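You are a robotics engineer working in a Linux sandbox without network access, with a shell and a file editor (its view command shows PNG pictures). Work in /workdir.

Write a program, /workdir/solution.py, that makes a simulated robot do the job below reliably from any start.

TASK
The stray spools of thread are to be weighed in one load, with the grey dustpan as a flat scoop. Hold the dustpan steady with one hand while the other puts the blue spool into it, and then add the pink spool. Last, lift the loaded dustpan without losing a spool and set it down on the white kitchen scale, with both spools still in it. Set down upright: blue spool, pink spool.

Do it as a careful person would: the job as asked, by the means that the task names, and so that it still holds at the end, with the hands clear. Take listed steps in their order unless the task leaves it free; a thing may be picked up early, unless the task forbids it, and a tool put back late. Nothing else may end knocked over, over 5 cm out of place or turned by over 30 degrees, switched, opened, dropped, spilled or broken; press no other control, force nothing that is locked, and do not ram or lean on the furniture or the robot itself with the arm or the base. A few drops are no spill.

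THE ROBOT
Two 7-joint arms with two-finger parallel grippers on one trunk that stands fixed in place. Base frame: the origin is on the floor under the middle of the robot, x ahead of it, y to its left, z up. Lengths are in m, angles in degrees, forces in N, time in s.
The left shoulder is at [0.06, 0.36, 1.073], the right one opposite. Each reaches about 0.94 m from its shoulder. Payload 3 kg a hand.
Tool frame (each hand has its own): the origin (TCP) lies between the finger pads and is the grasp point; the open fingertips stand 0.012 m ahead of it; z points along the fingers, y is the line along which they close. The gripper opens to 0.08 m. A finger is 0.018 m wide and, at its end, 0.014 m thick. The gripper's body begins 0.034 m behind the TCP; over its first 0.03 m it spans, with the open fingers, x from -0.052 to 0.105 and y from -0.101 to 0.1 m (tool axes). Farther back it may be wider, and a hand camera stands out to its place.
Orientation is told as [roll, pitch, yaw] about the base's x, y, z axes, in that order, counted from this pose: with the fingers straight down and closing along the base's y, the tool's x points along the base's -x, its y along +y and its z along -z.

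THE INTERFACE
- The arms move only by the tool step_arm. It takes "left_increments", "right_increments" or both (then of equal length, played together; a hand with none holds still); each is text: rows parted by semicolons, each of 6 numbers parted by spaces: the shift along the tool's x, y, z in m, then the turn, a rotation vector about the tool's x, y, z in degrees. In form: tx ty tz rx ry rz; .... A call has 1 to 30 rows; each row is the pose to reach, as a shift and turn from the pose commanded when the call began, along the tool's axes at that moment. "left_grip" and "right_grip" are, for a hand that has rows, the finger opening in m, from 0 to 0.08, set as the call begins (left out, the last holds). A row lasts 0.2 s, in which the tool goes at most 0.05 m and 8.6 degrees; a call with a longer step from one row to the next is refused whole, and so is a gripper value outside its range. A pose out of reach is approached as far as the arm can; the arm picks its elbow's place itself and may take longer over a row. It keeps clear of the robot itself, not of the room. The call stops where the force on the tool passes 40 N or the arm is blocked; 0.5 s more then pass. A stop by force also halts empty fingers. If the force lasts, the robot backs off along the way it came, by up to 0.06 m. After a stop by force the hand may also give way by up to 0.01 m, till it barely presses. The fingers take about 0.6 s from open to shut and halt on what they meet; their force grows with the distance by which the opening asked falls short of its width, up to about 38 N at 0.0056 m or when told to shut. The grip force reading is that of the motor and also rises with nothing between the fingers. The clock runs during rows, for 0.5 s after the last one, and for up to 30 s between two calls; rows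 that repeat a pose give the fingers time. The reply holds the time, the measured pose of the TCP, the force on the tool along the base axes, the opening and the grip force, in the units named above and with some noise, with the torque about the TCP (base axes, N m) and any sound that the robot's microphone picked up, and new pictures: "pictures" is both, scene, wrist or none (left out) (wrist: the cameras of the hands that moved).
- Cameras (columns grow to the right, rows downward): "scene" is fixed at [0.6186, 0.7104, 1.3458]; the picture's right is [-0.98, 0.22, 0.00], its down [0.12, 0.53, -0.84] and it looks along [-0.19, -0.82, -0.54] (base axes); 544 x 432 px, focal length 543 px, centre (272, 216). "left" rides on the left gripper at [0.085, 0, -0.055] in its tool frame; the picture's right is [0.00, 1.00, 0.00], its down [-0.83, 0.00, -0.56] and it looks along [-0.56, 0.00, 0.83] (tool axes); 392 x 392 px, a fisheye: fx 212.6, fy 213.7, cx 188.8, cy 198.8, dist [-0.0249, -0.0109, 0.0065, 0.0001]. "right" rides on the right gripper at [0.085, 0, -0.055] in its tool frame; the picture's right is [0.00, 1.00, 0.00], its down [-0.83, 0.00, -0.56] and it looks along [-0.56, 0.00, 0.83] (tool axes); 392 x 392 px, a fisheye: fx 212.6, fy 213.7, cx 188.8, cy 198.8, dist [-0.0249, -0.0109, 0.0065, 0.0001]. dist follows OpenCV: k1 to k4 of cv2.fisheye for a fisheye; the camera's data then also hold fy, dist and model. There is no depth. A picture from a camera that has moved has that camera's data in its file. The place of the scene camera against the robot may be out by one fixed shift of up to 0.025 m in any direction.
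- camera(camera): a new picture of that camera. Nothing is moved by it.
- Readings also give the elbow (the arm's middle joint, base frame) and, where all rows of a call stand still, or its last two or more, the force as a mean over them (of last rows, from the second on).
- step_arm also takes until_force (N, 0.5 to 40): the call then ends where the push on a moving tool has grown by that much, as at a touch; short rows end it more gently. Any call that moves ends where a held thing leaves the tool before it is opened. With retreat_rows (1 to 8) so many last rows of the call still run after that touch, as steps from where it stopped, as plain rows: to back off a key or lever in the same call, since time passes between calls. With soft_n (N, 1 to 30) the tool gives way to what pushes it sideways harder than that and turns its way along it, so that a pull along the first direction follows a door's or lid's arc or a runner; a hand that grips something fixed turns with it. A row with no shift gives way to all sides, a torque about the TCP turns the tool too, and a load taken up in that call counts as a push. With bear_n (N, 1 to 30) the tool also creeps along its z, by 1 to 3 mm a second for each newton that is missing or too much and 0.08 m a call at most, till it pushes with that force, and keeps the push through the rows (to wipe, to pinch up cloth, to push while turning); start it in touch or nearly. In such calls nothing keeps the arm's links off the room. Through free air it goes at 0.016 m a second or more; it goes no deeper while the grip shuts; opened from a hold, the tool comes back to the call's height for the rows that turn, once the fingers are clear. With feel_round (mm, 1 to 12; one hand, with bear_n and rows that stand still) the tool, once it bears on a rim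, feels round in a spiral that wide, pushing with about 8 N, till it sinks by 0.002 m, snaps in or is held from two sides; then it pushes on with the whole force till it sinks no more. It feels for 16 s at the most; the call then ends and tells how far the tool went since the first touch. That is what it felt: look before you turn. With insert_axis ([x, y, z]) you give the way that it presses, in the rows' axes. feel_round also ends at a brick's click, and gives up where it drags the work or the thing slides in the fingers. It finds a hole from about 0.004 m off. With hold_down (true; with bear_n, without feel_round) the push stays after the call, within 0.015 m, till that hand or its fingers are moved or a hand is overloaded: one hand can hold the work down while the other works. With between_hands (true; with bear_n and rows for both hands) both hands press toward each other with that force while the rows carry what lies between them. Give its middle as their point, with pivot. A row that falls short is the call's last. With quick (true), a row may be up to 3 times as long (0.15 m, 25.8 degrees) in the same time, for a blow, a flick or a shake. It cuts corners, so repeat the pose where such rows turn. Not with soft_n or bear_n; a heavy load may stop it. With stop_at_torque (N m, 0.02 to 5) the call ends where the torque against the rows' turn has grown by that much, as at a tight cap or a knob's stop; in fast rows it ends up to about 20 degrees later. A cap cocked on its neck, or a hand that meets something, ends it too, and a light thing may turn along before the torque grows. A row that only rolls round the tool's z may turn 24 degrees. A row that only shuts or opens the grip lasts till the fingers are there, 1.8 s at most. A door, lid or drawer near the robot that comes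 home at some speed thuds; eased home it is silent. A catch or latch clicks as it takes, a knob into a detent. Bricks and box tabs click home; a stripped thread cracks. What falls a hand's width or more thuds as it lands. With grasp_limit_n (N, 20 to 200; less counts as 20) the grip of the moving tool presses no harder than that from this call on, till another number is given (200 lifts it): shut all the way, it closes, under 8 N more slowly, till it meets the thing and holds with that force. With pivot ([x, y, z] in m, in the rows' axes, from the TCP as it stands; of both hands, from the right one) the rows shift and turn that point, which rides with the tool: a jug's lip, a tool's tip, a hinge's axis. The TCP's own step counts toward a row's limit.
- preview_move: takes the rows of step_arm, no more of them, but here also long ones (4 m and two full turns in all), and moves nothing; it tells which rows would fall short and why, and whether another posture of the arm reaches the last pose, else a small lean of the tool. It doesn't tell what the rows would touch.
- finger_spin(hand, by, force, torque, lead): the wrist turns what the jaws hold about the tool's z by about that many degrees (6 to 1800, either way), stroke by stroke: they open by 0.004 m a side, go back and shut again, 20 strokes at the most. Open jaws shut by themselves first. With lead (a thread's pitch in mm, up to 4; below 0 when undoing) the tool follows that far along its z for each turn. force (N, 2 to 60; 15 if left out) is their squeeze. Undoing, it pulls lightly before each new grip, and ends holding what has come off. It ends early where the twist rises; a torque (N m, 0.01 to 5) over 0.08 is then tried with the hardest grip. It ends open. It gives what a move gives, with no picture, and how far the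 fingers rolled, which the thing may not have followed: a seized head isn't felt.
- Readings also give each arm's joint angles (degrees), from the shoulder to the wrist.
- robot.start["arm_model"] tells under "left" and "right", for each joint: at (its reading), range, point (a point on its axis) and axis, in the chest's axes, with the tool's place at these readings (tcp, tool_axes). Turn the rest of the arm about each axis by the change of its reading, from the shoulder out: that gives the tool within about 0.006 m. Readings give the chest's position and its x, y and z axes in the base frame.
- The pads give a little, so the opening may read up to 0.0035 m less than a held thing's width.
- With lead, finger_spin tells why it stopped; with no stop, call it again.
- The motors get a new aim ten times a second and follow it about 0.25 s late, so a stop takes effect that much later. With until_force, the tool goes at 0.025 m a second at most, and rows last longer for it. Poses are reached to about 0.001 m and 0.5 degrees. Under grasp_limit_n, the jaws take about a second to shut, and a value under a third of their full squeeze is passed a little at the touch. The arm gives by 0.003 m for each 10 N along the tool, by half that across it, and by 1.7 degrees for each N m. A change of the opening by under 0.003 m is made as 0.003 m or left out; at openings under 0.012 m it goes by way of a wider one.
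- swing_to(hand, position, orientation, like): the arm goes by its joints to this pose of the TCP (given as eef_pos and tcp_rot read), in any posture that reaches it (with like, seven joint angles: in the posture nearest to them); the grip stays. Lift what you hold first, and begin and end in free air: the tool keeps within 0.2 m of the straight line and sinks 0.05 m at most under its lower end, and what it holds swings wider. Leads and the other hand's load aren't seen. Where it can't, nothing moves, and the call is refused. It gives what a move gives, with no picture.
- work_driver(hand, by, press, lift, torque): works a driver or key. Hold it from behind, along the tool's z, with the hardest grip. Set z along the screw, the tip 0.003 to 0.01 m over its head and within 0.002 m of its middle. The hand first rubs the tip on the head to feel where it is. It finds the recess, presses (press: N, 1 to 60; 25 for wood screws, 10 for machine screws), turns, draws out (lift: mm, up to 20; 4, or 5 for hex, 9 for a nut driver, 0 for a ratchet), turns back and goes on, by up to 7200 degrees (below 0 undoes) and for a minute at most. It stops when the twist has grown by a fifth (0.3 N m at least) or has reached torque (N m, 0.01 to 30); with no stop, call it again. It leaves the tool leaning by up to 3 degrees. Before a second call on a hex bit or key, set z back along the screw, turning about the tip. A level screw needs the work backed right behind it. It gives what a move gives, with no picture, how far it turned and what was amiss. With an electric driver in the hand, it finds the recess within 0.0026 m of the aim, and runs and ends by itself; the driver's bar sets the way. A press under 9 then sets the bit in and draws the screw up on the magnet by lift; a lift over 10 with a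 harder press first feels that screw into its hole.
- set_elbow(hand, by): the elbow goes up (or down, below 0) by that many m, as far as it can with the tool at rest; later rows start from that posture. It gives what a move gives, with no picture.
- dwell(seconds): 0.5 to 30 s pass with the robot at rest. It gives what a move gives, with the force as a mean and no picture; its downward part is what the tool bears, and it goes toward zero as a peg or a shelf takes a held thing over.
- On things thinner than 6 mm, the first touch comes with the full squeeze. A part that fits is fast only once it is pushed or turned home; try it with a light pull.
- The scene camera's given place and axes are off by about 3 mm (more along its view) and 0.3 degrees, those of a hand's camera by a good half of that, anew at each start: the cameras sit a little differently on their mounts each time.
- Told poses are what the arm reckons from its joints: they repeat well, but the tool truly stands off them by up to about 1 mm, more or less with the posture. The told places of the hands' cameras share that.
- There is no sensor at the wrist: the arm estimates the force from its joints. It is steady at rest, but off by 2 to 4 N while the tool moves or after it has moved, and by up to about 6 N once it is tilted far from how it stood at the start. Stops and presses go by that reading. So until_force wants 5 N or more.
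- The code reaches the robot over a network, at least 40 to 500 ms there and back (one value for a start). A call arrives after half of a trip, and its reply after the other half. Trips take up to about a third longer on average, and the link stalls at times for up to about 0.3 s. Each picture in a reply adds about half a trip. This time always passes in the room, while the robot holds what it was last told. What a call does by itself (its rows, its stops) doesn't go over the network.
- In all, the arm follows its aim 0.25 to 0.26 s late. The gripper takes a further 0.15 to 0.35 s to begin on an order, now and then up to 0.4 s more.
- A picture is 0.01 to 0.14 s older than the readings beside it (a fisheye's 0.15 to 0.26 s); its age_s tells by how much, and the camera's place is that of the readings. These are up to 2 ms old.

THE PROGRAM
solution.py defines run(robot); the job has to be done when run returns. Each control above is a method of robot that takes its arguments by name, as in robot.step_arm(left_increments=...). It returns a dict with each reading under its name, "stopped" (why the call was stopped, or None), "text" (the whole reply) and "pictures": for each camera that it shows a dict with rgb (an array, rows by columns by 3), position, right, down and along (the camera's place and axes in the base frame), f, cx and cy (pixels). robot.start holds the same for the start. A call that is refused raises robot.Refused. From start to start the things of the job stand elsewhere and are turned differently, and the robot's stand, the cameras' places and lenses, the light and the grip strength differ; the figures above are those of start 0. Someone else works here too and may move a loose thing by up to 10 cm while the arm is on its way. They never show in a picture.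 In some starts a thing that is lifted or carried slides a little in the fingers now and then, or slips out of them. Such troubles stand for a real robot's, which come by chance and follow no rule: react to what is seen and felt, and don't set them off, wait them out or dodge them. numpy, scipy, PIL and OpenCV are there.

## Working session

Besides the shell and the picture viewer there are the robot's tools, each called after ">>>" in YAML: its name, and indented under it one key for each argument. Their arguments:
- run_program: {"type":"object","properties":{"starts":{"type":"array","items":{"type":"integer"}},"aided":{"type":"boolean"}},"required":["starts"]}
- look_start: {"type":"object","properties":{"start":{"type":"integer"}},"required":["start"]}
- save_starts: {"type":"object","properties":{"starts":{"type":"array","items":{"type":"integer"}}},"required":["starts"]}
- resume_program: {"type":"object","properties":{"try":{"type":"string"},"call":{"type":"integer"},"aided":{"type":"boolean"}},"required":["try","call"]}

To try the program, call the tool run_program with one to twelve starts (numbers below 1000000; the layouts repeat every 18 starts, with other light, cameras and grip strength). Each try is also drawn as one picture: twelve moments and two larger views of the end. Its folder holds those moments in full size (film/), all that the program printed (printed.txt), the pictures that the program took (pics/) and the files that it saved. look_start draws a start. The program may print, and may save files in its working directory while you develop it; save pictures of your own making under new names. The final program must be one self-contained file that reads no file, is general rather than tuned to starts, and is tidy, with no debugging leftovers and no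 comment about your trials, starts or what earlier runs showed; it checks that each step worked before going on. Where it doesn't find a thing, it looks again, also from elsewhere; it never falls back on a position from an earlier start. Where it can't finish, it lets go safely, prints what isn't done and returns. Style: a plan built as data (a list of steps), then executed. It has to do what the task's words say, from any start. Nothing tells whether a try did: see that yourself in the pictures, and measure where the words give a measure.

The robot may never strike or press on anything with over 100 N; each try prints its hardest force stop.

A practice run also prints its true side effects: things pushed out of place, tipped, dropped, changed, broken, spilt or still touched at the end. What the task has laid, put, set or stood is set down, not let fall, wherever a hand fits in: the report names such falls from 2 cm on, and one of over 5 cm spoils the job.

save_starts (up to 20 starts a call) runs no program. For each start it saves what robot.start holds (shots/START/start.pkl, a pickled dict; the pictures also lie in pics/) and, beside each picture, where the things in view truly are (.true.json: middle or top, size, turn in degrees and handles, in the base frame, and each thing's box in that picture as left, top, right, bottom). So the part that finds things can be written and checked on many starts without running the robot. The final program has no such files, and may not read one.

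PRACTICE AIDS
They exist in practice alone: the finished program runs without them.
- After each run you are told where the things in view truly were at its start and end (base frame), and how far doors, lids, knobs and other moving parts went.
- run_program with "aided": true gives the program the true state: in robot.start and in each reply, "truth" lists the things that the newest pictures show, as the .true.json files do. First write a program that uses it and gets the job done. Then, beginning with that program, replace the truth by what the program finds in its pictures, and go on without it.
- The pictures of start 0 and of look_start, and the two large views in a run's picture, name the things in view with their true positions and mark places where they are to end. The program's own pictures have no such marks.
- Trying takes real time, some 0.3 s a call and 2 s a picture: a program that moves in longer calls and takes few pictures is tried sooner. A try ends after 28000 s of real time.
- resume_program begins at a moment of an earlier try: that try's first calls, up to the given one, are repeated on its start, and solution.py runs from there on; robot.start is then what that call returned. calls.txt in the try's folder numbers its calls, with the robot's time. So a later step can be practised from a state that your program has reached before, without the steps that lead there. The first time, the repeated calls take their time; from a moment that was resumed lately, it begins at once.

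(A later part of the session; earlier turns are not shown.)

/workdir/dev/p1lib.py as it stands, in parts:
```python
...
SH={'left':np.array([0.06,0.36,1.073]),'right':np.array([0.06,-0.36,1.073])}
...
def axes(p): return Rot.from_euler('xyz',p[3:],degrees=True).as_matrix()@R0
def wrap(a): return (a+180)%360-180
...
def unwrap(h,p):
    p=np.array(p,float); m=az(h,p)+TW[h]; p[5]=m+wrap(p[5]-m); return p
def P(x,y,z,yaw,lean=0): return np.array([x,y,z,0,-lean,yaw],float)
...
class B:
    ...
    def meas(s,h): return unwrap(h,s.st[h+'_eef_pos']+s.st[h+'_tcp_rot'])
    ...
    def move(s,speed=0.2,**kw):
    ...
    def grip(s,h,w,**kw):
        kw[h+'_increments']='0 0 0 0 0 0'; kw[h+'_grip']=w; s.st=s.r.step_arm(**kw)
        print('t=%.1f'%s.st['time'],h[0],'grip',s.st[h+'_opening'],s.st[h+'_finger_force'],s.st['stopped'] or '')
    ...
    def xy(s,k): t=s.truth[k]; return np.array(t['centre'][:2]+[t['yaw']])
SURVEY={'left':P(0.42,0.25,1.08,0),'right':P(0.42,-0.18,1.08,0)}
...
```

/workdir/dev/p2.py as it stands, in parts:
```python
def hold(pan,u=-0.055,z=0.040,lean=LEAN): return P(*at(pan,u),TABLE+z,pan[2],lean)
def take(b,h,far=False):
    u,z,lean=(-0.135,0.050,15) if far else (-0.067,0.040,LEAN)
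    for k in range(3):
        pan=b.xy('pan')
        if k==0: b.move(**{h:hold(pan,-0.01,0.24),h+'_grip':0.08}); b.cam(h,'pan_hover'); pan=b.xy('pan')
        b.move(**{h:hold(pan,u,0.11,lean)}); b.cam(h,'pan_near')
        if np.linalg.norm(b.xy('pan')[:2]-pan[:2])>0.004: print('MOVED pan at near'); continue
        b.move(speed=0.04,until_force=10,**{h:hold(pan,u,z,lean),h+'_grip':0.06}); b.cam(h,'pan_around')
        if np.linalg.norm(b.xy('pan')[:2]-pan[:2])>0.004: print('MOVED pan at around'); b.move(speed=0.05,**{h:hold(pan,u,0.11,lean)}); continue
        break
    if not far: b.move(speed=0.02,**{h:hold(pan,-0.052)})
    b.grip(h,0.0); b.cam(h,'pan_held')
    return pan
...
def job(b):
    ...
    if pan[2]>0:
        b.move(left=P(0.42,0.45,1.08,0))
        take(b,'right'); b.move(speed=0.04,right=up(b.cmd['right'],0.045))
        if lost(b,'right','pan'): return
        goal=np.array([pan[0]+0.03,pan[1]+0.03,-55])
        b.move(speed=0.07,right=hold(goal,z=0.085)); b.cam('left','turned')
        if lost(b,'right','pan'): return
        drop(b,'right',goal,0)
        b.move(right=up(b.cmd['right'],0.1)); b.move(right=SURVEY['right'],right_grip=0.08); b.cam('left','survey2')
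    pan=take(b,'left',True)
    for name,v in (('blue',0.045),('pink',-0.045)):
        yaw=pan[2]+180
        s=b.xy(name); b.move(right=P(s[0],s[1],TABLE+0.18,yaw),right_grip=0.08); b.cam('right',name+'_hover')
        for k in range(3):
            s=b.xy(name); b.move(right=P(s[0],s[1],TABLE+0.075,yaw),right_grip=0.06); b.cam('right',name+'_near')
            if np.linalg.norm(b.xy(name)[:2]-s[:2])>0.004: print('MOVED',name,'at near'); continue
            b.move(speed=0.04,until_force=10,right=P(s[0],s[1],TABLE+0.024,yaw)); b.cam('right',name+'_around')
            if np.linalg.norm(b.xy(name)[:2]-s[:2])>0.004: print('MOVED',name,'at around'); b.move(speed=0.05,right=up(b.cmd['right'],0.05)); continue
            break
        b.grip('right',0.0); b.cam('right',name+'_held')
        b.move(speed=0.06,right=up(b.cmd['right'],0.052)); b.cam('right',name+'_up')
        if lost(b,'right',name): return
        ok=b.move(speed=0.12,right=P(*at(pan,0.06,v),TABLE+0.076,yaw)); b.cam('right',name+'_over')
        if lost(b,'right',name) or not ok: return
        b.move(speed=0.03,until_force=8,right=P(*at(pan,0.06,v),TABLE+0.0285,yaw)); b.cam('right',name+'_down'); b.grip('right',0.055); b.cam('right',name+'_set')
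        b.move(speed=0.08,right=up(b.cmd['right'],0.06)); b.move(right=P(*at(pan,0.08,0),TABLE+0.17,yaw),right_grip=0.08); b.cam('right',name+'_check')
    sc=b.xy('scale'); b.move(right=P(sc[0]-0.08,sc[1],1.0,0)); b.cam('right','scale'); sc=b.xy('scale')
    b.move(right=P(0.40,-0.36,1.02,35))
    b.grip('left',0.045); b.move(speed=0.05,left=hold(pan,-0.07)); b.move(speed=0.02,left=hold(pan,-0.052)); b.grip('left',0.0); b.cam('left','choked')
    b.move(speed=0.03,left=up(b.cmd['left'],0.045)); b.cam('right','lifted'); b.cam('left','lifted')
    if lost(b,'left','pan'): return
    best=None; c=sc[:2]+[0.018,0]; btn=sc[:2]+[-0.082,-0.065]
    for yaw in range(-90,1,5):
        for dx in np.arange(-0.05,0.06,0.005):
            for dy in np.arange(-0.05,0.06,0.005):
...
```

>>> run_program:
  starts: [0,1,2,8]
  aided: true

```text
start 0: the program ran to its end; ended at 97 s after 73 calls; force stops 0; side effects: none; picture: runs/008_start0/film.png
truly, at the start (base frame, m): dustpan middle [0.461, 0.139, 0.772], turned -101.0 degrees; thread spool middle [0.522, -0.195, 0.761], turned -81.0 degrees; dustpan top [0.454, 0.102, 0.745], turned -101.0 degrees; thread spool middle [0.508, -0.309, 0.761], turned -24.0 degrees; kitchen scale pan top [0.763, -0.22, 0.758], turned -90.0 degrees; kitchen scale tare button middle [0.663, -0.285, 0.759], slid to -0.0 (shut 0.0, open 0.002); kitchen scale middle [0.745, -0.22, 0.749], turned -90.0 degrees
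truly, at the end (base frame, m): dustpan middle [0.749, -0.166, 0.79], turned -45.0 degrees; thread spool middle [0.824, -0.175, 0.783], turned -25.0 degrees; dustpan top [0.775, -0.193, 0.763], turned -45.0 degrees; thread spool middle [0.76, -0.239, 0.783], turned 33.0 degrees; kitchen scale pan top [0.763, -0.22, 0.758], turned -90.0 degrees; kitchen scale middle [0.745, -0.22, 0.749], turned -90.0 degrees; lot card middle [0.935, -0.18, 0.741], turned -93.0 degrees; flat poly bag middle [0.822, 0.08, 0.742], its own corners [[0.636, 0.204, 0.744], [0.645, -0.055, 0.747], [1.018, -0.043, 0.74], [1.009, 0.217, 0.74]], 100% lying open; lid middle [1.065, -0.11, 0.796], turned -90.0 degrees; button tub middle [1.065, -0.11, 0.769], turned -90.0 degrees; rubber stamp middle [1.065, -0.225, 0.779], turned -82.0 degrees; ink pad middle [1.025, -0.335, 0.748], turned -90.0 degrees
truly, parts that move: kitchen scale tare button slides from 0 (shut) to 2 (open) mm: -0 at the start, -0 to -0 on the way, -0 at the end; sticky roll turns from 0 (shut) to 360 (open) degrees: -0 at the start, -0 to -0 on the way, -0 at the end
, 0.765] y-81 t1 | pink [0.406, 0.086, 0.765] y-23 t1
t=79.4 l [0.471, 0.19, 0.825, 0.03, -5.97, -100.94] err [-0.3 -0.3 -0.4] [ 0.1 -0.   0. ] Fz -1.8 op 0.022 38.4 q [56, 15, -30, 146, 36, 23, -107] 
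   SEE lifted pan [0.46, 0.136, 0.816] y-101 t0 | scale [0.745, -0.22, 0.749] y-90 t0 | blue [0.495, 0.069, 0.81] y-80 t1 | pink [0.406, 0.086, 0.81] y-23 t1
   SEE lifted pan [0.46, 0.136, 0.816] y-101 t0 | scale [0.745, -0.22, 0.749] y-90 t0 | blue [0.495, 0.069, 0.81] y-80 t1 | pink [0.406, 0.086, 0.81] y-23 t1
goal (np.float64(0.04559999999999995), array([  0.74885786,  -0.16585786, -45.        ]), np.float64(-2.7755575615628914e-17), np.float64(0.03999999999999995))
t=83.9 l [0.59, 0.032, 0.825, 0.026, -5.99, -72.964] err [-0.1 -0.1 -0.7] [ 0.1 -0.2 -0.2] Fz -1.4 op 0.022 37.8 q [62, 38, -32, 112, 40, 36, -69] 
   SEE mid pan [0.606, -0.021, 0.816] y-73 t0 | scale [0.745, -0.22, 0.749] y-90 t0 | blue [0.668, -0.064, 0.81] y-53 t1 | pink [0.582, -0.091, 0.81] y5 t1
   SEE mid pan [0.606, -0.021, 0.816] y-73 t0 | scale [0.745, -0.22, 0.749] y-90 t0 | blue [0.668, -0.064, 0.81] y-53 t1 | pink [0.582, -0.091, 0.81] y5 t1
t=88.2 l [0.71, -0.127, 0.83, 0.0, -6.0, -45.0] err [-0.3  1.  -0.2] [-0.1 -0.1  0. ] Fz -4.6 op 0.022 38.0 q [52, 71, -32, 49, 35, 62, -20] 
   SEE over pan [0.749, -0.166, 0.822] y-45 t0 | scale [0.745, -0.22, 0.749] y-90 t0 | blue [0.823, -0.174, 0.815] y-25 t1 | pink [0.76, -0.238, 0.815] y33 t1
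   SEE over pan [0.748, -0.166, 0.822] y-45 t0 | scale [0.745, -0.22, 0.749] y-90 t0 | blue [0.823, -0.175, 0.815] y-25 t0 | pink [0.76, -0.238, 0.816] y33 t0
t=90.7 l [0.71, -0.127, 0.798, 0.0, -6.0, -45.0] err [-0.1 -0.2  0.2] [ 0.  -0.2  0. ] Fz -1.8 op 0.022 38.2 q [51, 74, -31, 47, 35, 60, -20] 
t=91.8 l grip 0.05 0.1 
t=93.0 l [0.701, -0.118, 0.798, 0.0, -6.0, -45.0] err [ 0.  -0.3 -0.6] [-0.1 -0.2 -0.1] Fz -0.1 op 0.05 0.0 q [53, 70, -31, 55, 36, 56, -22] 
t=95.1 l [0.701, -0.118, 0.898, 0.0, -6.0, -45.0] err [ 0.4 -0.2 -0.5] [ 0.  -0.1  0. ] Fz 0.1 op 0.05 0.1 q [56, 62, -35, 57, 35, 64, -22] 
t=96.7 l [0.728, -0.145, 1.0, 0.0, -15.0, -45.0] err [0.4 0.1 0.5] [-0.1  0.3  0.1] Fz -0.7 op 0.08 0.0 q [52, 60, -34, 46, 34, 66, -19] 
   SEE end pan [0.749, -0.166, 0.79] y-45 t0 | scale [0.745, -0.22, 0.749] y-90 t0 | blue [0.824, -0.175, 0.783] y-25 t0 | pink [0.76, -0.239, 0.783] y33 t0
   SEE end pan [0.749, -0.166, 0.79] y-45 t0 | scale [0.745, -0.22, 0.749] y-90 t0 | blue [0.824, -0.175, 0.783] y-25 t0 | pink [0.76, -0.239, 0.783] y33 t0

start 1: the program ran to its end; ended at 126 s after 75 calls; force stops 0; side effects: none; picture: runs/008_start1/film.png
truly, at the start (base frame, m): dustpan middle [0.383, 0.324, 0.772], turned -89.0 degrees; thread spool middle [0.45, -0.178, 0.761], turned -48.0 degrees; dustpan top [0.384, 0.286, 0.745], turned -89.0 degrees; thread spool middle [0.34, -0.008, 0.761], turned -179.0 degrees; kitchen scale pan top [0.713, -0.17, 0.758], turned -90.0 degrees; kitchen scale tare button middle [0.613, -0.235, 0.759], slid to -0.0 (shut 0.0, open 0.002); kitchen scale middle [0.695, -0.17, 0.749], turned -90.0 degrees; lint roller middle [0.672, 0.523, 0.763], turned -69.0 degrees; lot card middle [0.885, -0.13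, 0.741], turned -93.0 degrees; sticky roll middle [0.752, 0.553, 0.763], turned to -0.0 degrees (shut 0.0, open 360.0); ink pad middle [0.975, -0.285, 0.748], turned -90.0 degrees; flat poly bag middle [0.773, 0.13, 0.742], its own corners [[0.586, 0.254, 0.744], [0.595, -0.005, 0.747], [0.968, 0.007, 0.74], [0.959, 0.267, 0.741]], 100% lying open
truly, at the end (base frame, m): dustpan middle [0.695, -0.166, 0.79], turned -10.0 degrees; thread spool middle [0.762, -0.133, 0.783], turned 34.0 degrees; dustpan top [0.733, -0.172, 0.763], turned -10.0 degrees; thread spool middle [0.744, -0.222, 0.783], turned -100.0 degrees; kitchen scale pan top [0.713, -0.17, 0.758], turned -90.0 degrees; kitchen scale middle [0.695, -0.17, 0.749], turned -90.0 degrees; kitchen scale tare button middle [0.613, -0.235, 0.759], slid to -0.0 (shut 0.0, open 0.002); lot card middle [0.885, -0.13, 0.741], turned -93.0 degrees; flat poly bag middle [0.773, 0.13, 0.742], its own corners [[0.586, 0.254, 0.744], [0.595, -0.005, 0.747], [0.968, 0.007, 0.74], [0.959, 0.267, 0.741]], 100% lying open; ink pad middle [0.975, -0.285, 0.748], turned -90.0 degrees; lid middle [1.015, -0.06, 0.796], turned -90.0 degrees; rubber stamp middle [1.015, -0.175, 0.779], turned -82.0 degrees; button tub middle [1.015, -0.06, 0.769], turned -90.0 degrees
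truly, parts that move: kitchen scale tare button slides from 0 (shut) to 2 (open) mm: -0 at the start, -0 to -0 on the way, -0 at the end; sticky roll turns from 0 (shut) to 360 (open) degrees: -0 at the start, -0 to -0 on the way, -0 at the end
337, 0.262, 0.765] y-179 t0
t=100.4 l [0.382, 0.376, 0.825, 0.03, -6.03, -89.06] err [-0.3  0.2  0. ] [ 0.2 -0.2  0.3] Fz -3.3 op 0.022 31.8 q [62, -3, -65, 169, 15, 13, -106] 
   SEE lifted pan [0.384, 0.321, 0.817] y-88 t0 | scale [0.695, -0.17, 0.749] y-90 t0 | blue [0.429, 0.262, 0.812] y-44 t1 | pink [0.339, 0.262, 0.811] y-178 t1
   SEE lifted pan [0.384, 0.321, 0.817] y-88 t0 | scale [0.695, -0.17, 0.749] y-90 t0 | blue [0.429, 0.262, 0.811] y-44 t1 | pink [0.339, 0.262, 0.811] y-178 t1
goal (np.float64(0.00790000000000004), array([  0.69330384,  -0.16652704, -10.        ]), np.float64(-2.7755575615628914e-17), np.float64(-2.7755575615628914e-17))
t=107.5 l [0.511, 0.11, 0.825, 0.04, -6.04, -49.491] err [ 0.3  0.4 -0.5] [-0.1  0.  -0.2] Fz -2.6 op 0.022 32.4 q [83, 32, -50, 133, 56, 31, -61] 
   SEE mid pan [0.547, 0.068, 0.817] y-50 t0 | scale [0.695, -0.17, 0.749] y-90 t0 | blue [0.62, 0.051, 0.81] y-5 t0 | pink [0.549, -0.007, 0.81] y-139 t0
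   SEE mid pan [0.547, 0.068, 0.817] y-50 t0 | scale [0.695, -0.17, 0.749] y-90 t0 | blue [0.62, 0.051, 0.81] y-6 t0 | pink [0.549, -0.007, 0.81] y-139 t0
t=114.5 l [0.639, -0.157, 0.83, 0.0, -6.0, -10.0] err [ 0.6  0.7 -1.8] [0.1 0.1 0. ] Fz -2.8 op 0.022 31.9 q [71, 69, -48, 66, 48, 60, 13] 
   SEE over pan [0.694, -0.166, 0.821] y-10 t0 | scale [0.695, -0.17, 0.749] y-90 t0 | blue [0.762, -0.133, 0.814] y34 t0 | pink [0.743, -0.222, 0.814] y-100 t0
   SEE over pan [0.694, -0.166, 0.821] y-10 t0 | scale [0.695, -0.17, 0.749] y-90 t0 | blue [0.761, -0.133, 0.814] y34 t0 | pink [0.743, -0.222, 0.814] y-100 t0
t=118.0 l [0.639, -0.157, 0.798, 0.0, -6.0, -10.0] err [ 0.1  0.7 -0.4] [ 0.1 -0.1 -0.1] Fz -2.9 op 0.022 31.7 q [70, 71, -47, 65, 49, 57, 13] 
t=119.6 l grip 0.0501 0.0 
t=121.0 l [0.627, -0.155, 0.798, 0.0, -6.0, -10.0] err [ 0.8 -0.4 -0.3] [ 0.1 -0.1 -0.1] Fz -1.3 op 0.0501 0.1 q [72, 70, -47, 69, 49, 56, 13] 
t=123.5 l [0.627, -0.155, 0.898, 0.0, -6.0, -10.0] err [ 0.5  0.3 -0.6] [ 0.1 -0.1 -0.1] Fz -0.6 op 0.0501 0.1 q [76, 62, -53, 71, 47, 64, 13] 
t=125.3 l [0.664, -0.161, 1.0, 0.0, -15.0, -10.0] err [ 0.9  0.4 -0.3] [-0.1  0.3  0.2] Fz 0.2 op 0.08 0.1 q [74, 58, -56, 65, 42, 64, 16] 
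   SEE end pan [0.695, -0.166, 0.79] y-10 t0 | scale [0.695, -0.17, 0.749] y-90 t0 | blue [0.762, -0.133, 0.783] y34 t0 | pink [0.744, -0.222, 0.783] y-100 t0
   SEE end pan [0.695, -0.166, 0.79] y-10 t0 | scale [0.695, -0.17, 0.749] y-90 t0 | blue [0.762, -0.133, 0.783] y34 t0 | pink [0.744, -0.222, 0.783] y-100 t0

start 2: the program ran to its end; ended at 105 s after 77 calls; force stops 0; side effects: none; picture: runs/008_start2/film.png
truly, at the start (base frame, m): dustpan middle [0.48, 0.258, 0.772], turned -90.0 degrees; thread spool middle [0.468, -0.03, 0.761], turned 57.0 degrees; dustpan top [0.48, 0.22, 0.745], turned -90.0 degrees; thread spool middle [0.49, -0.223, 0.761], turned -109.0 degrees; kitchen scale pan top [0.763, -0.22, 0.758], turned -90.0 degrees; kitchen scale tare button middle [0.663, -0.285, 0.759], slid to -0.0 (shut 0.0, open 0.002); kitchen scale middle [0.745, -0.22, 0.749], turned -90.0 degrees; lint roller middle [0.721, 0.473, 0.763], turned -69.0 degrees; lot card middle [0.935, -0.18, 0.741], turned -93.0 degrees
truly, at the end (base frame, m): dustpan middle [0.751, -0.167, 0.79], turned -45.0 degrees; thread spool middle [0.825, -0.176, 0.783], turned 103.0 degrees; dustpan top [0.778, -0.194, 0.763], turned -45.0 degrees; thread spool middle [0.762, -0.241, 0.783], turned -64.0 degrees; kitchen scale pan top [0.763, -0.22, 0.758], turned -90.0 degrees; kitchen scale middle [0.745, -0.22, 0.749], turned -90.0 degrees; lot card middle [0.935, -0.18, 0.741], turned -93.0 degrees; flat poly bag middle [0.822, 0.081, 0.742], its own corners [[0.636, 0.204, 0.744], [0.645, -0.055, 0.747], [1.018, -0.043, 0.74], [1.009, 0.217, 0.74]], 100% lying open; lid middle [1.065, -0.11, 0.796], turned -90.0 degrees; button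 tub middle [1.065, -0.11, 0.769], turned -90.0 degrees; rubber stamp middle [1.065, -0.225, 0.779], turned -82.0 degrees; ink pad middle [1.025, -0.335, 0.748], turned -90.0 degrees
truly, parts that move: kitchen scale tare button slides from 0 (shut) to 2 (open) mm: -0 at the start, -0 to -0 on the way, -0 at the end; sticky roll turns from 0 (shut) to 360 (open) degrees: -0 at the start, -0 to -0 on the way, -0 at the end
t0 | pink [0.436, 0.195, 0.765] y-109 t0
t=84.2 l [0.48, 0.31, 0.825, 0.06, -6.0, -90.06] err [0.3 0.6 0.3] [-0.1 -0.2 -0.1] Fz -1.8 op 0.022 23.1 q [38, 12, -28, 150, 33, 21, -111] 
   SEE lifted pan [0.48, 0.255, 0.817] y-90 t0 | scale [0.745, -0.22, 0.749] y-90 t0 | blue [0.526, 0.196, 0.811] y58 t0 | pink [0.436, 0.195, 0.811] y-109 t0
   SEE lifted pan [0.48, 0.255, 0.817] y-90 t0 | scale [0.745, -0.22, 0.749] y-90 t0 | blue [0.526, 0.196, 0.811] y58 t0 | pink [0.436, 0.195, 0.811] y-109 t0
goal (np.float64(0.044499999999999956), array([  0.74885786,  -0.16585786, -45.        ]), np.float64(-2.7755575615628914e-17), np.float64(0.03999999999999995))
t=89.6 l [0.595, 0.092, 0.825, 0.021, -6.03, -67.551] err [-0.2  0.  -0.7] [ 0.1  0.  -0.2] Fz -2.3 op 0.022 23.4 q [55, 33, -28, 118, 36, 32, -67] 
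   SEE mid pan [0.616, 0.04, 0.816] y-68 t0 | scale [0.745, -0.22, 0.749] y-90 t0 | blue [0.681, 0.003, 0.81] y80 t0 | pink [0.598, -0.032, 0.809] y-87 t0
   SEE mid pan [0.616, 0.04, 0.816] y-68 t0 | scale [0.745, -0.22, 0.749] y-90 t0 | blue [0.681, 0.003, 0.81] y80 t0 | pink [0.598, -0.032, 0.809] y-87 t0
t=95.5 l [0.71, -0.127, 0.83, 0.0, -6.0, -45.0] err [ 0.6  0.2 -1.2] [ 0.1  0.2 -0.3] Fz -1.1 op 0.022 23.6 q [49, 70, -27, 48, 30, 61, -18] 
   SEE over pan [0.75, -0.166, 0.821] y-45 t1 | scale [0.745, -0.22, 0.749] y-90 t0 | blue [0.824, -0.175, 0.814] y103 t0 | pink [0.761, -0.239, 0.814] y-64 t0
   SEE over pan [0.75, -0.166, 0.821] y-45 t1 | scale [0.745, -0.22, 0.749] y-90 t0 | blue [0.824, -0.175, 0.814] y103 t0 | pink [0.761, -0.239, 0.814] y-64 t0
t=98.2 l [0.71, -0.127, 0.798, 0.0, -6.0, -45.0] err [ 0.2 -0.9  0.4] [-0.1 -0.2  0.2] Fz -0.3 op 0.022 23.2 q [49, 73, -26, 46, 30, 59, -18] 
t=100.1 l grip 0.0502 0.0 
t=101.4 l [0.701, -0.118, 0.798, 0.0, -6.0, -45.0] err [ 0.5 -0.2 -0.1] [ 0.  -0.1  0.2] Fz 1.6 op 0.0502 0.1 q [52, 70, -29, 55, 33, 56, -20] 
t=103.6 l [0.701, -0.118, 0.898, 0.0, -6.0, -45.0] err [ 0.2 -0.1  0.1] [ 0.  -0.1  0.2] Fz -1.7 op 0.0502 0.0 q [53, 60, -30, 58, 30, 63, -20] 
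t=105.2 l [0.728, -0.145, 1.0, 0.0, -15.0, -45.0] err [ 0.2  0.  -0.2] [0.1 0.2 0.2] Fz 0.9 op 0.0802 0.0 q [50, 58, -29, 47, 29, 65, -17] 
   SEE end pan [0.751, -0.167, 0.79] y-45 t0 | scale [0.745, -0.22, 0.749] y-90 t0 | blue [0.825, -0.176, 0.783] y103 t0 | pink [0.762, -0.241, 0.783] y-64 t0
   SEE end pan [0.751, -0.167, 0.79] y-45 t0 | scale [0.745, -0.22, 0.749] y-90 t0 | blue [0.825, -0.176, 0.783] y103 t0 | pink [0.762, -0.241, 0.783] y-64 t0

start 8: the program ran to its end; ended at 79 s after 44 calls; force stops 0; side effects: thread blue is still touched; dustpan is still touched; picture: runs/008_start8/film.png
truly, at the start (base frame, m): dustpan middle [0.389, 0.117, 0.772], turned 97.0 degrees; thread spool middle [0.319, -0.109, 0.761], turned -158.0 degrees; dustpan top [0.385, 0.154, 0.745], turned 97.0 degrees; thread spool middle [0.312, -0.188, 0.761], turned 16.0 degrees; kitchen scale pan top [0.663, -0.27, 0.758], turned -90.0 degrees; kitchen scale tare button middle [0.563, -0.335, 0.759], slid to -0.0 (shut 0.0, open 0.002); kitchen scale middle [0.645, -0.27, 0.749], turned -90.0 degrees; flat poly bag middle [0.722, 0.03, 0.742], its own corners [[0.536, 0.154, 0.744], [0.545, -0.105, 0.747], [0.918, -0.093, 0.74], [0.909, 0.167, 0.741]], 100% lying open; lint roller middle [0.622, 0.423, 0.763], turned -69.0 degrees; lot card middle [0.835, -0.23, 0.741], turned -93.0 degrees; sticky roll middle [0.702, 0.453, 0.763], turned to -0.0 degrees (shut 0.0, open 360.0); ink pad middle [0.925, -0.385, 0.748], turned -90.0 degrees
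truly, at the end (base frame, m): dustpan middle [0.419, 0.147, 0.772], turned -55.0 degrees; thread spool middle [0.476, 0.103, 0.814], turned -158.0 degrees; dustpan top [0.441, 0.116, 0.746], turned -55.0 degrees; thread spool middle [0.312, -0.188, 0.761], turned 16.0 degrees; kitchen scale pan top [0.663, -0.27, 0.758], turned -90.0 degrees; flat poly bag middle [0.723, 0.03, 0.742], its own corners [[0.536, 0.154, 0.74], [0.545, -0.105, 0.748], [0.918, -0.093, 0.74], [0.909, 0.167, 0.74]], 100% lying open; lint roller middle [0.622, 0.423, 0.763], turned -69.0 degrees; sticky roll middle [0.702, 0.453, 0.763], turned to -0.0 degrees (shut 0.0, open 360.0); kitchen scale middle [0.645, -0.27, 0.749], turned -90.0 degrees; kitchen scale tare button middle [0.563, -0.335, 0.759], slid to -0.0 (shut 0.0, open 0.002)
truly, parts that move: kitchen scale tare button slides from 0 (shut) to 2 (open) mm: -0 at the start, -0 to -0 on the way, -0 at the end; sticky roll turns from 0 (shut) to 360 (open) degrees: -0 at the start, -0 to -0 on the way, -0 at the end
0.188, 0.761] y16 t0
t=57.7 l [0.343, 0.258, 0.79, 0.0, -15.0, -55.0] err [ 0.2 -0.1 -0.3] [ 0.   0.1 -0. ] Fz -0.7 op 0.0599 0.0 q [19, 10, 11, 159, 120, 5, -145] 
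   SEE pan_around pan [0.42, 0.147, 0.772] y-55 t0 | scale [0.645, -0.27, 0.749] y-90 t0 | blue [0.319, -0.109, 0.761] y-158 t0 | pink [0.312, -0.188, 0.761] y16 t0
t=59.4 l grip 0.022 37.0 
   SEE pan_held pan [0.42, 0.147, 0.772] y-55 t0 | scale [0.645, -0.27, 0.749] y-90 t0 | blue [0.319, -0.109, 0.761] y-158 t0 | pink [0.312, -0.188, 0.761] y16 t0
t=65.0 r [0.319, -0.109, 0.92, 0.0, 0.0, 125.0] err [ 0.2 -0.6 -0.1] [0.2 0.  0. ] Fz 1.0 op 0.0799 0.0 q [103, -34, -66, 159, -46, 46, -48] 
   SEE blue_hover pan [0.42, 0.147, 0.772] y-55 t0 | scale [0.645, -0.27, 0.749] y-90 t0 | blue [0.319, -0.109, 0.761] y-158 t0 | pink [0.312, -0.188, 0.761] y16 t0
t=67.0 r [0.319, -0.109, 0.815, 0.0, 0.0, 125.0] err [0.5 0.2 0. ] [ 0.1  0.  -0.1] Fz 1.6 op 0.0599 0.1 q [148, -18, -116, 159, -51, 21, -45] 
   SEE blue_near pan [0.419, 0.147, 0.772] y-55 t0 | scale [0.645, -0.27, 0.749] y-90 t0 | blue [0.319, -0.109, 0.761] y-158 t0 | pink [0.312, -0.188, 0.761] y16 t0
t=70.2 r [0.319, -0.109, 0.764, 0.0, 0.0, 125.0] err [ 0.3 -0.2  0.4] [ 0.1  0.  -0.1] Fz 0.7 op 0.0599 0.0 q [150, -38, -123, 152, -82, 32, -24] 
   SEE blue_around pan [0.419, 0.147, 0.772] y-55 t0 | scale [0.645, -0.27, 0.749] y-90 t0 | blue [0.319, -0.109, 0.761] y-158 t0 | pink [0.312, -0.188, 0.761] y16 t0
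t=72.0 r grip 0.0167 37.0 
   SEE blue_held pan [0.419, 0.147, 0.772] y-55 t0 | scale [0.645, -0.27, 0.749] y-90 t0 | blue [0.319, -0.109, 0.762] y-158 t0 | pink [0.312, -0.188, 0.761] y16 t0
t=74.3 r [0.319, -0.109, 0.816, 0.0, 0.0, 125.0] err [ 0.9 -0.6 -0.7] [ 0.2  0.  -0.1] Fz -1.3 op 0.0167 36.6 q [135, -35, -106, 156, -71, 36, -32] 
   SEE blue_up pan [0.419, 0.147, 0.772] y-55 t0 | scale [0.645, -0.27, 0.749] y-90 t0 | blue [0.32, -0.109, 0.813] y-158 t0 | pink [0.312, -0.188, 0.761] y16 t0
t=78.5 r [0.491, 0.124, 0.816, 0.0, 0.0, 125.0] err [-14.9 -21.2   0.3] [-0.3  0.1  0.1] Fz -0.3 op 0.0167 36.9 q [164, -99, -91, 105, -99, 92, -36] 
  TEXT ['right hand out of reach, approached as far as the arm can: row 16 (row 16: joint 1, 2 at its end (1 is at the shoulder); short by 0.008 m and 0.0 degrees)', "right joints allow a turn about the tool's z of: [150.0, -170.0]"]
   SEE blue_over pan [0.419, 0.147, 0.772] y-55 t0 | scale [0.645, -0.27, 0.749] y-90 t0 | blue [0.476, 0.103, 0.814] y-158 t0 | pink [0.312, -0.188, 0.761] y16 t0
```

```bash
cd /workdir; for d in $(ls -d runs/* | tail -4); do echo == $d; grep -E 'MOVED|LOST|TEXT|goal|stopped|SEE (lifted|over|end|lost)' $d/printed.txt | sed 's/np.float64//g; s/| scale[^|]*//' | uniq | cut -c1-250; done
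```

```text
== runs/008_start0
   SEE lifted pan [0.46, 0.136, 0.816] y-101 t0 | blue [0.495, 0.069, 0.81] y-80 t1 | pink [0.406, 0.086, 0.81] y-23 t1
goal ((0.04559999999999995), array([  0.74885786,  -0.16585786, -45.        ]), (-2.7755575615628914e-17), (0.03999999999999995))
   SEE over pan [0.749, -0.166, 0.822] y-45 t0 | blue [0.823, -0.174, 0.815] y-25 t1 | pink [0.76, -0.238, 0.815] y33 t1
   SEE over pan [0.748, -0.166, 0.822] y-45 t0 | blue [0.823, -0.175, 0.815] y-25 t0 | pink [0.76, -0.238, 0.816] y33 t0
   SEE end pan [0.749, -0.166, 0.79] y-45 t0 | blue [0.824, -0.175, 0.783] y-25 t0 | pink [0.76, -0.239, 0.783] y33 t0
== runs/008_start1
MOVED blue at near
   SEE lifted pan [0.384, 0.321, 0.817] y-88 t0 | blue [0.429, 0.262, 0.812] y-44 t1 | pink [0.339, 0.262, 0.811] y-178 t1
   SEE lifted pan [0.384, 0.321, 0.817] y-88 t0 | blue [0.429, 0.262, 0.811] y-44 t1 | pink [0.339, 0.262, 0.811] y-178 t1
goal ((0.00790000000000004), array([  0.69330384,  -0.16652704, -10.        ]), (-2.7755575615628914e-17), (-2.7755575615628914e-17))
   SEE over pan [0.694, -0.166, 0.821] y-10 t0 | blue [0.762, -0.133, 0.814] y34 t0 | pink [0.743, -0.222, 0.814] y-100 t0
   SEE over pan [0.694, -0.166, 0.821] y-10 t0 | blue [0.761, -0.133, 0.814] y34 t0 | pink [0.743, -0.222, 0.814] y-100 t0
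   SEE end pan [0.695, -0.166, 0.79] y-10 t0 | blue [0.762, -0.133, 0.783] y34 t0 | pink [0.744, -0.222, 0.783] y-100 t0
== runs/008_start2
MOVED blue at near
   SEE lifted pan [0.48, 0.255, 0.817] y-90 t0 | blue [0.526, 0.196, 0.811] y58 t0 | pink [0.436, 0.195, 0.811] y-109 t0
goal ((0.044499999999999956), array([  0.74885786,  -0.16585786, -45.        ]), (-2.7755575615628914e-17), (0.03999999999999995))
   SEE over pan [0.75, -0.166, 0.821] y-45 t1 | blue [0.824, -0.175, 0.814] y103 t0 | pink [0.761, -0.239, 0.814] y-64 t0
   SEE end pan [0.751, -0.167, 0.79] y-45 t0 | blue [0.825, -0.176, 0.783] y103 t0 | pink [0.762, -0.241, 0.783] y-64 t0
== runs/008_start8
  TEXT ['right hand out of reach, approached as far as the arm can: row 16 (row 16: joint 1, 2 at its end (1 is at the shoulder); short by 0.008 m and 0.0 degrees)', "right joints allow a turn about the tool's z of: [150.0, -170.0]"]
```

```bash
cd /workdir
grep '^t=.* r ' runs/008_start8/printed.txt | sed 's/err.*q / /' | cut -c1-120 | head -14
cat >> dev/p1lib.py <<'EOF'
def natural(h,p):
    z=axes(p)[:,2]; d=p[:3]-0.207*z-SH[h]; a=d@z; side=d-a*z; w=d-0.088*side/np.linalg.norm(side)
    L=np.linalg.norm(w); A,Bb=0.3266,0.3928; azm=np.degrees(np.arctan2(w[1],w[0]))
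    bend=np.degrees(np.arccos(np.clip((L*L-A*A-Bb*Bb)/(2*A*Bb),-1,1)))
    j2=np.degrees(np.arccos(w[2]/L)-np.arccos(np.clip((L*L+A*A-Bb*Bb)/(2*A*L),-1,1)))-14.63; j4=bend+26.76
    out=np.degrees(np.arcsin(z[:2]@w[:2]/np.linalg.norm(w[:2]))); s=1 if h=='left' else -1
    return [-s*azm,j2,0,j4,0,180-out-j2-j4,s*(p[5]-azm)]
def swing(s,h,p):
    p=unwrap(h,p); like=natural(h,p)
    s.st=s.r.swing_to(hand=h,position=p[:3].tolist(),orientation=[p[3],p[4],wrap(p[5])],like=[float(v) for v in like]); s.cmd[h]=p; e=s.meas(h)-p
    print('t=%.1f'%s.st['time'],h[0],'SWING',p.round(3).tolist(),'err',(e[:3]*1000).round(1),e[3:].round(1),'like',np.round(like).astype(int).tolist(),'q',np.round(s.st[h+'_joint angles']).astype(int).tolist(),s.st['stopped'] or '')
B.swing=swing
EOF
python3 - <<'EOF'
s=open('dev/p2.py').read()
s=s.replace("if k==0: b.move(**{h:hold(pan,-0.01,0.24),h+'_grip':0.08});","if k==0: b.swing(h,hold(pan,-0.01,0.24));")
s=s.replace("s=b.xy(name); b.move(right=P(s[0],s[1],TABLE+0.18,yaw),right_grip=0.08);","s=b.xy(name); b.swing('right',P(s[0],s[1],TABLE+0.18,yaw));")
s=s.replace("b.move(right=P(sc[0]-0.08,sc[1],1.0,0));","b.swing('right',P(sc[0]-0.08,sc[1],1.0,0));")
s=s.replace("b.move(right=SURVEY['right'],right_grip=0.08);","b.grip('right',0.08); b.swing('right',SURVEY['right']);")
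open('dev/p2.py','w').write(s)
EOF
cat dev/p1lib.py dev/p2.py > solution.py
cat > dev/sum.sh <<'EOF'
for d in $(ls -d runs/* | tail -$1); do echo == $d; grep -E "$2" $d/printed.txt | sed 's/np.float64//g; s/| scale[^|]*//' | uniq | cut -c1-${3:-250}; done; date
EOF
```

```text
t=2.2 r [0.42, -0.18, 1.08, 0.0, 0.0, 0.0]  [13, -27, 12, 144, 6, 62, 22] 
t=9.6 r [0.39, 0.107, 0.98, 0.0, -6.0, 97.0]  [32, 9, 22, 123, 1, 44, -43] 
t=11.7 r [0.397, 0.05, 0.85, 0.0, -6.0, 97.0]  [30, 19, 19, 134, -4, 24, -46] 
t=15.8 r [0.397, 0.05, 0.78, 0.0, -6.0, 97.0]  [34, 29, 15, 132, -9, 16, -42] 
t=18.1 r [0.395, 0.065, 0.78, 0.0, -6.0, 97.0]  [35, 30, 14, 130, -9, 17, -41] 
t=19.8 r grip 0.022 37.3 
t=22.7 r [0.395, 0.065, 0.825, -0.06, -6.03, 96.97]  [32, 24, 18, 131, -7, 22, -43] 
t=28.4 r [0.391, 0.129, 0.825, 0.009, -5.996, 20.989]  [63, 28, -7, 122, -1, 25, 37] 
t=34.0 r [0.387, 0.192, 0.825, 0.0, -6.0, -55.0]  [80, 39, -21, 104, 11, 43, 109] 
t=37.4 r [0.387, 0.192, 0.78, 0.0, -6.0, -55.0]  [79, 44, -20, 102, 13, 39, 109] 
t=38.7 r grip 0.05 0.1 
t=40.0 r [0.381, 0.202, 0.78, 0.0, -6.0, -55.0]  [79, 45, -19, 101, 13, 40, 110] 
t=42.3 r [0.381, 0.202, 0.88, 0.0, -6.0, -55.0]  [82, 34, -24, 102, 10, 49, 111] 
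t=44.0 r [0.381, 0.202, 0.98, -0.03, -6.0, -55.06]  [84, 26, -25, 99, 6, 60, 112] 
```

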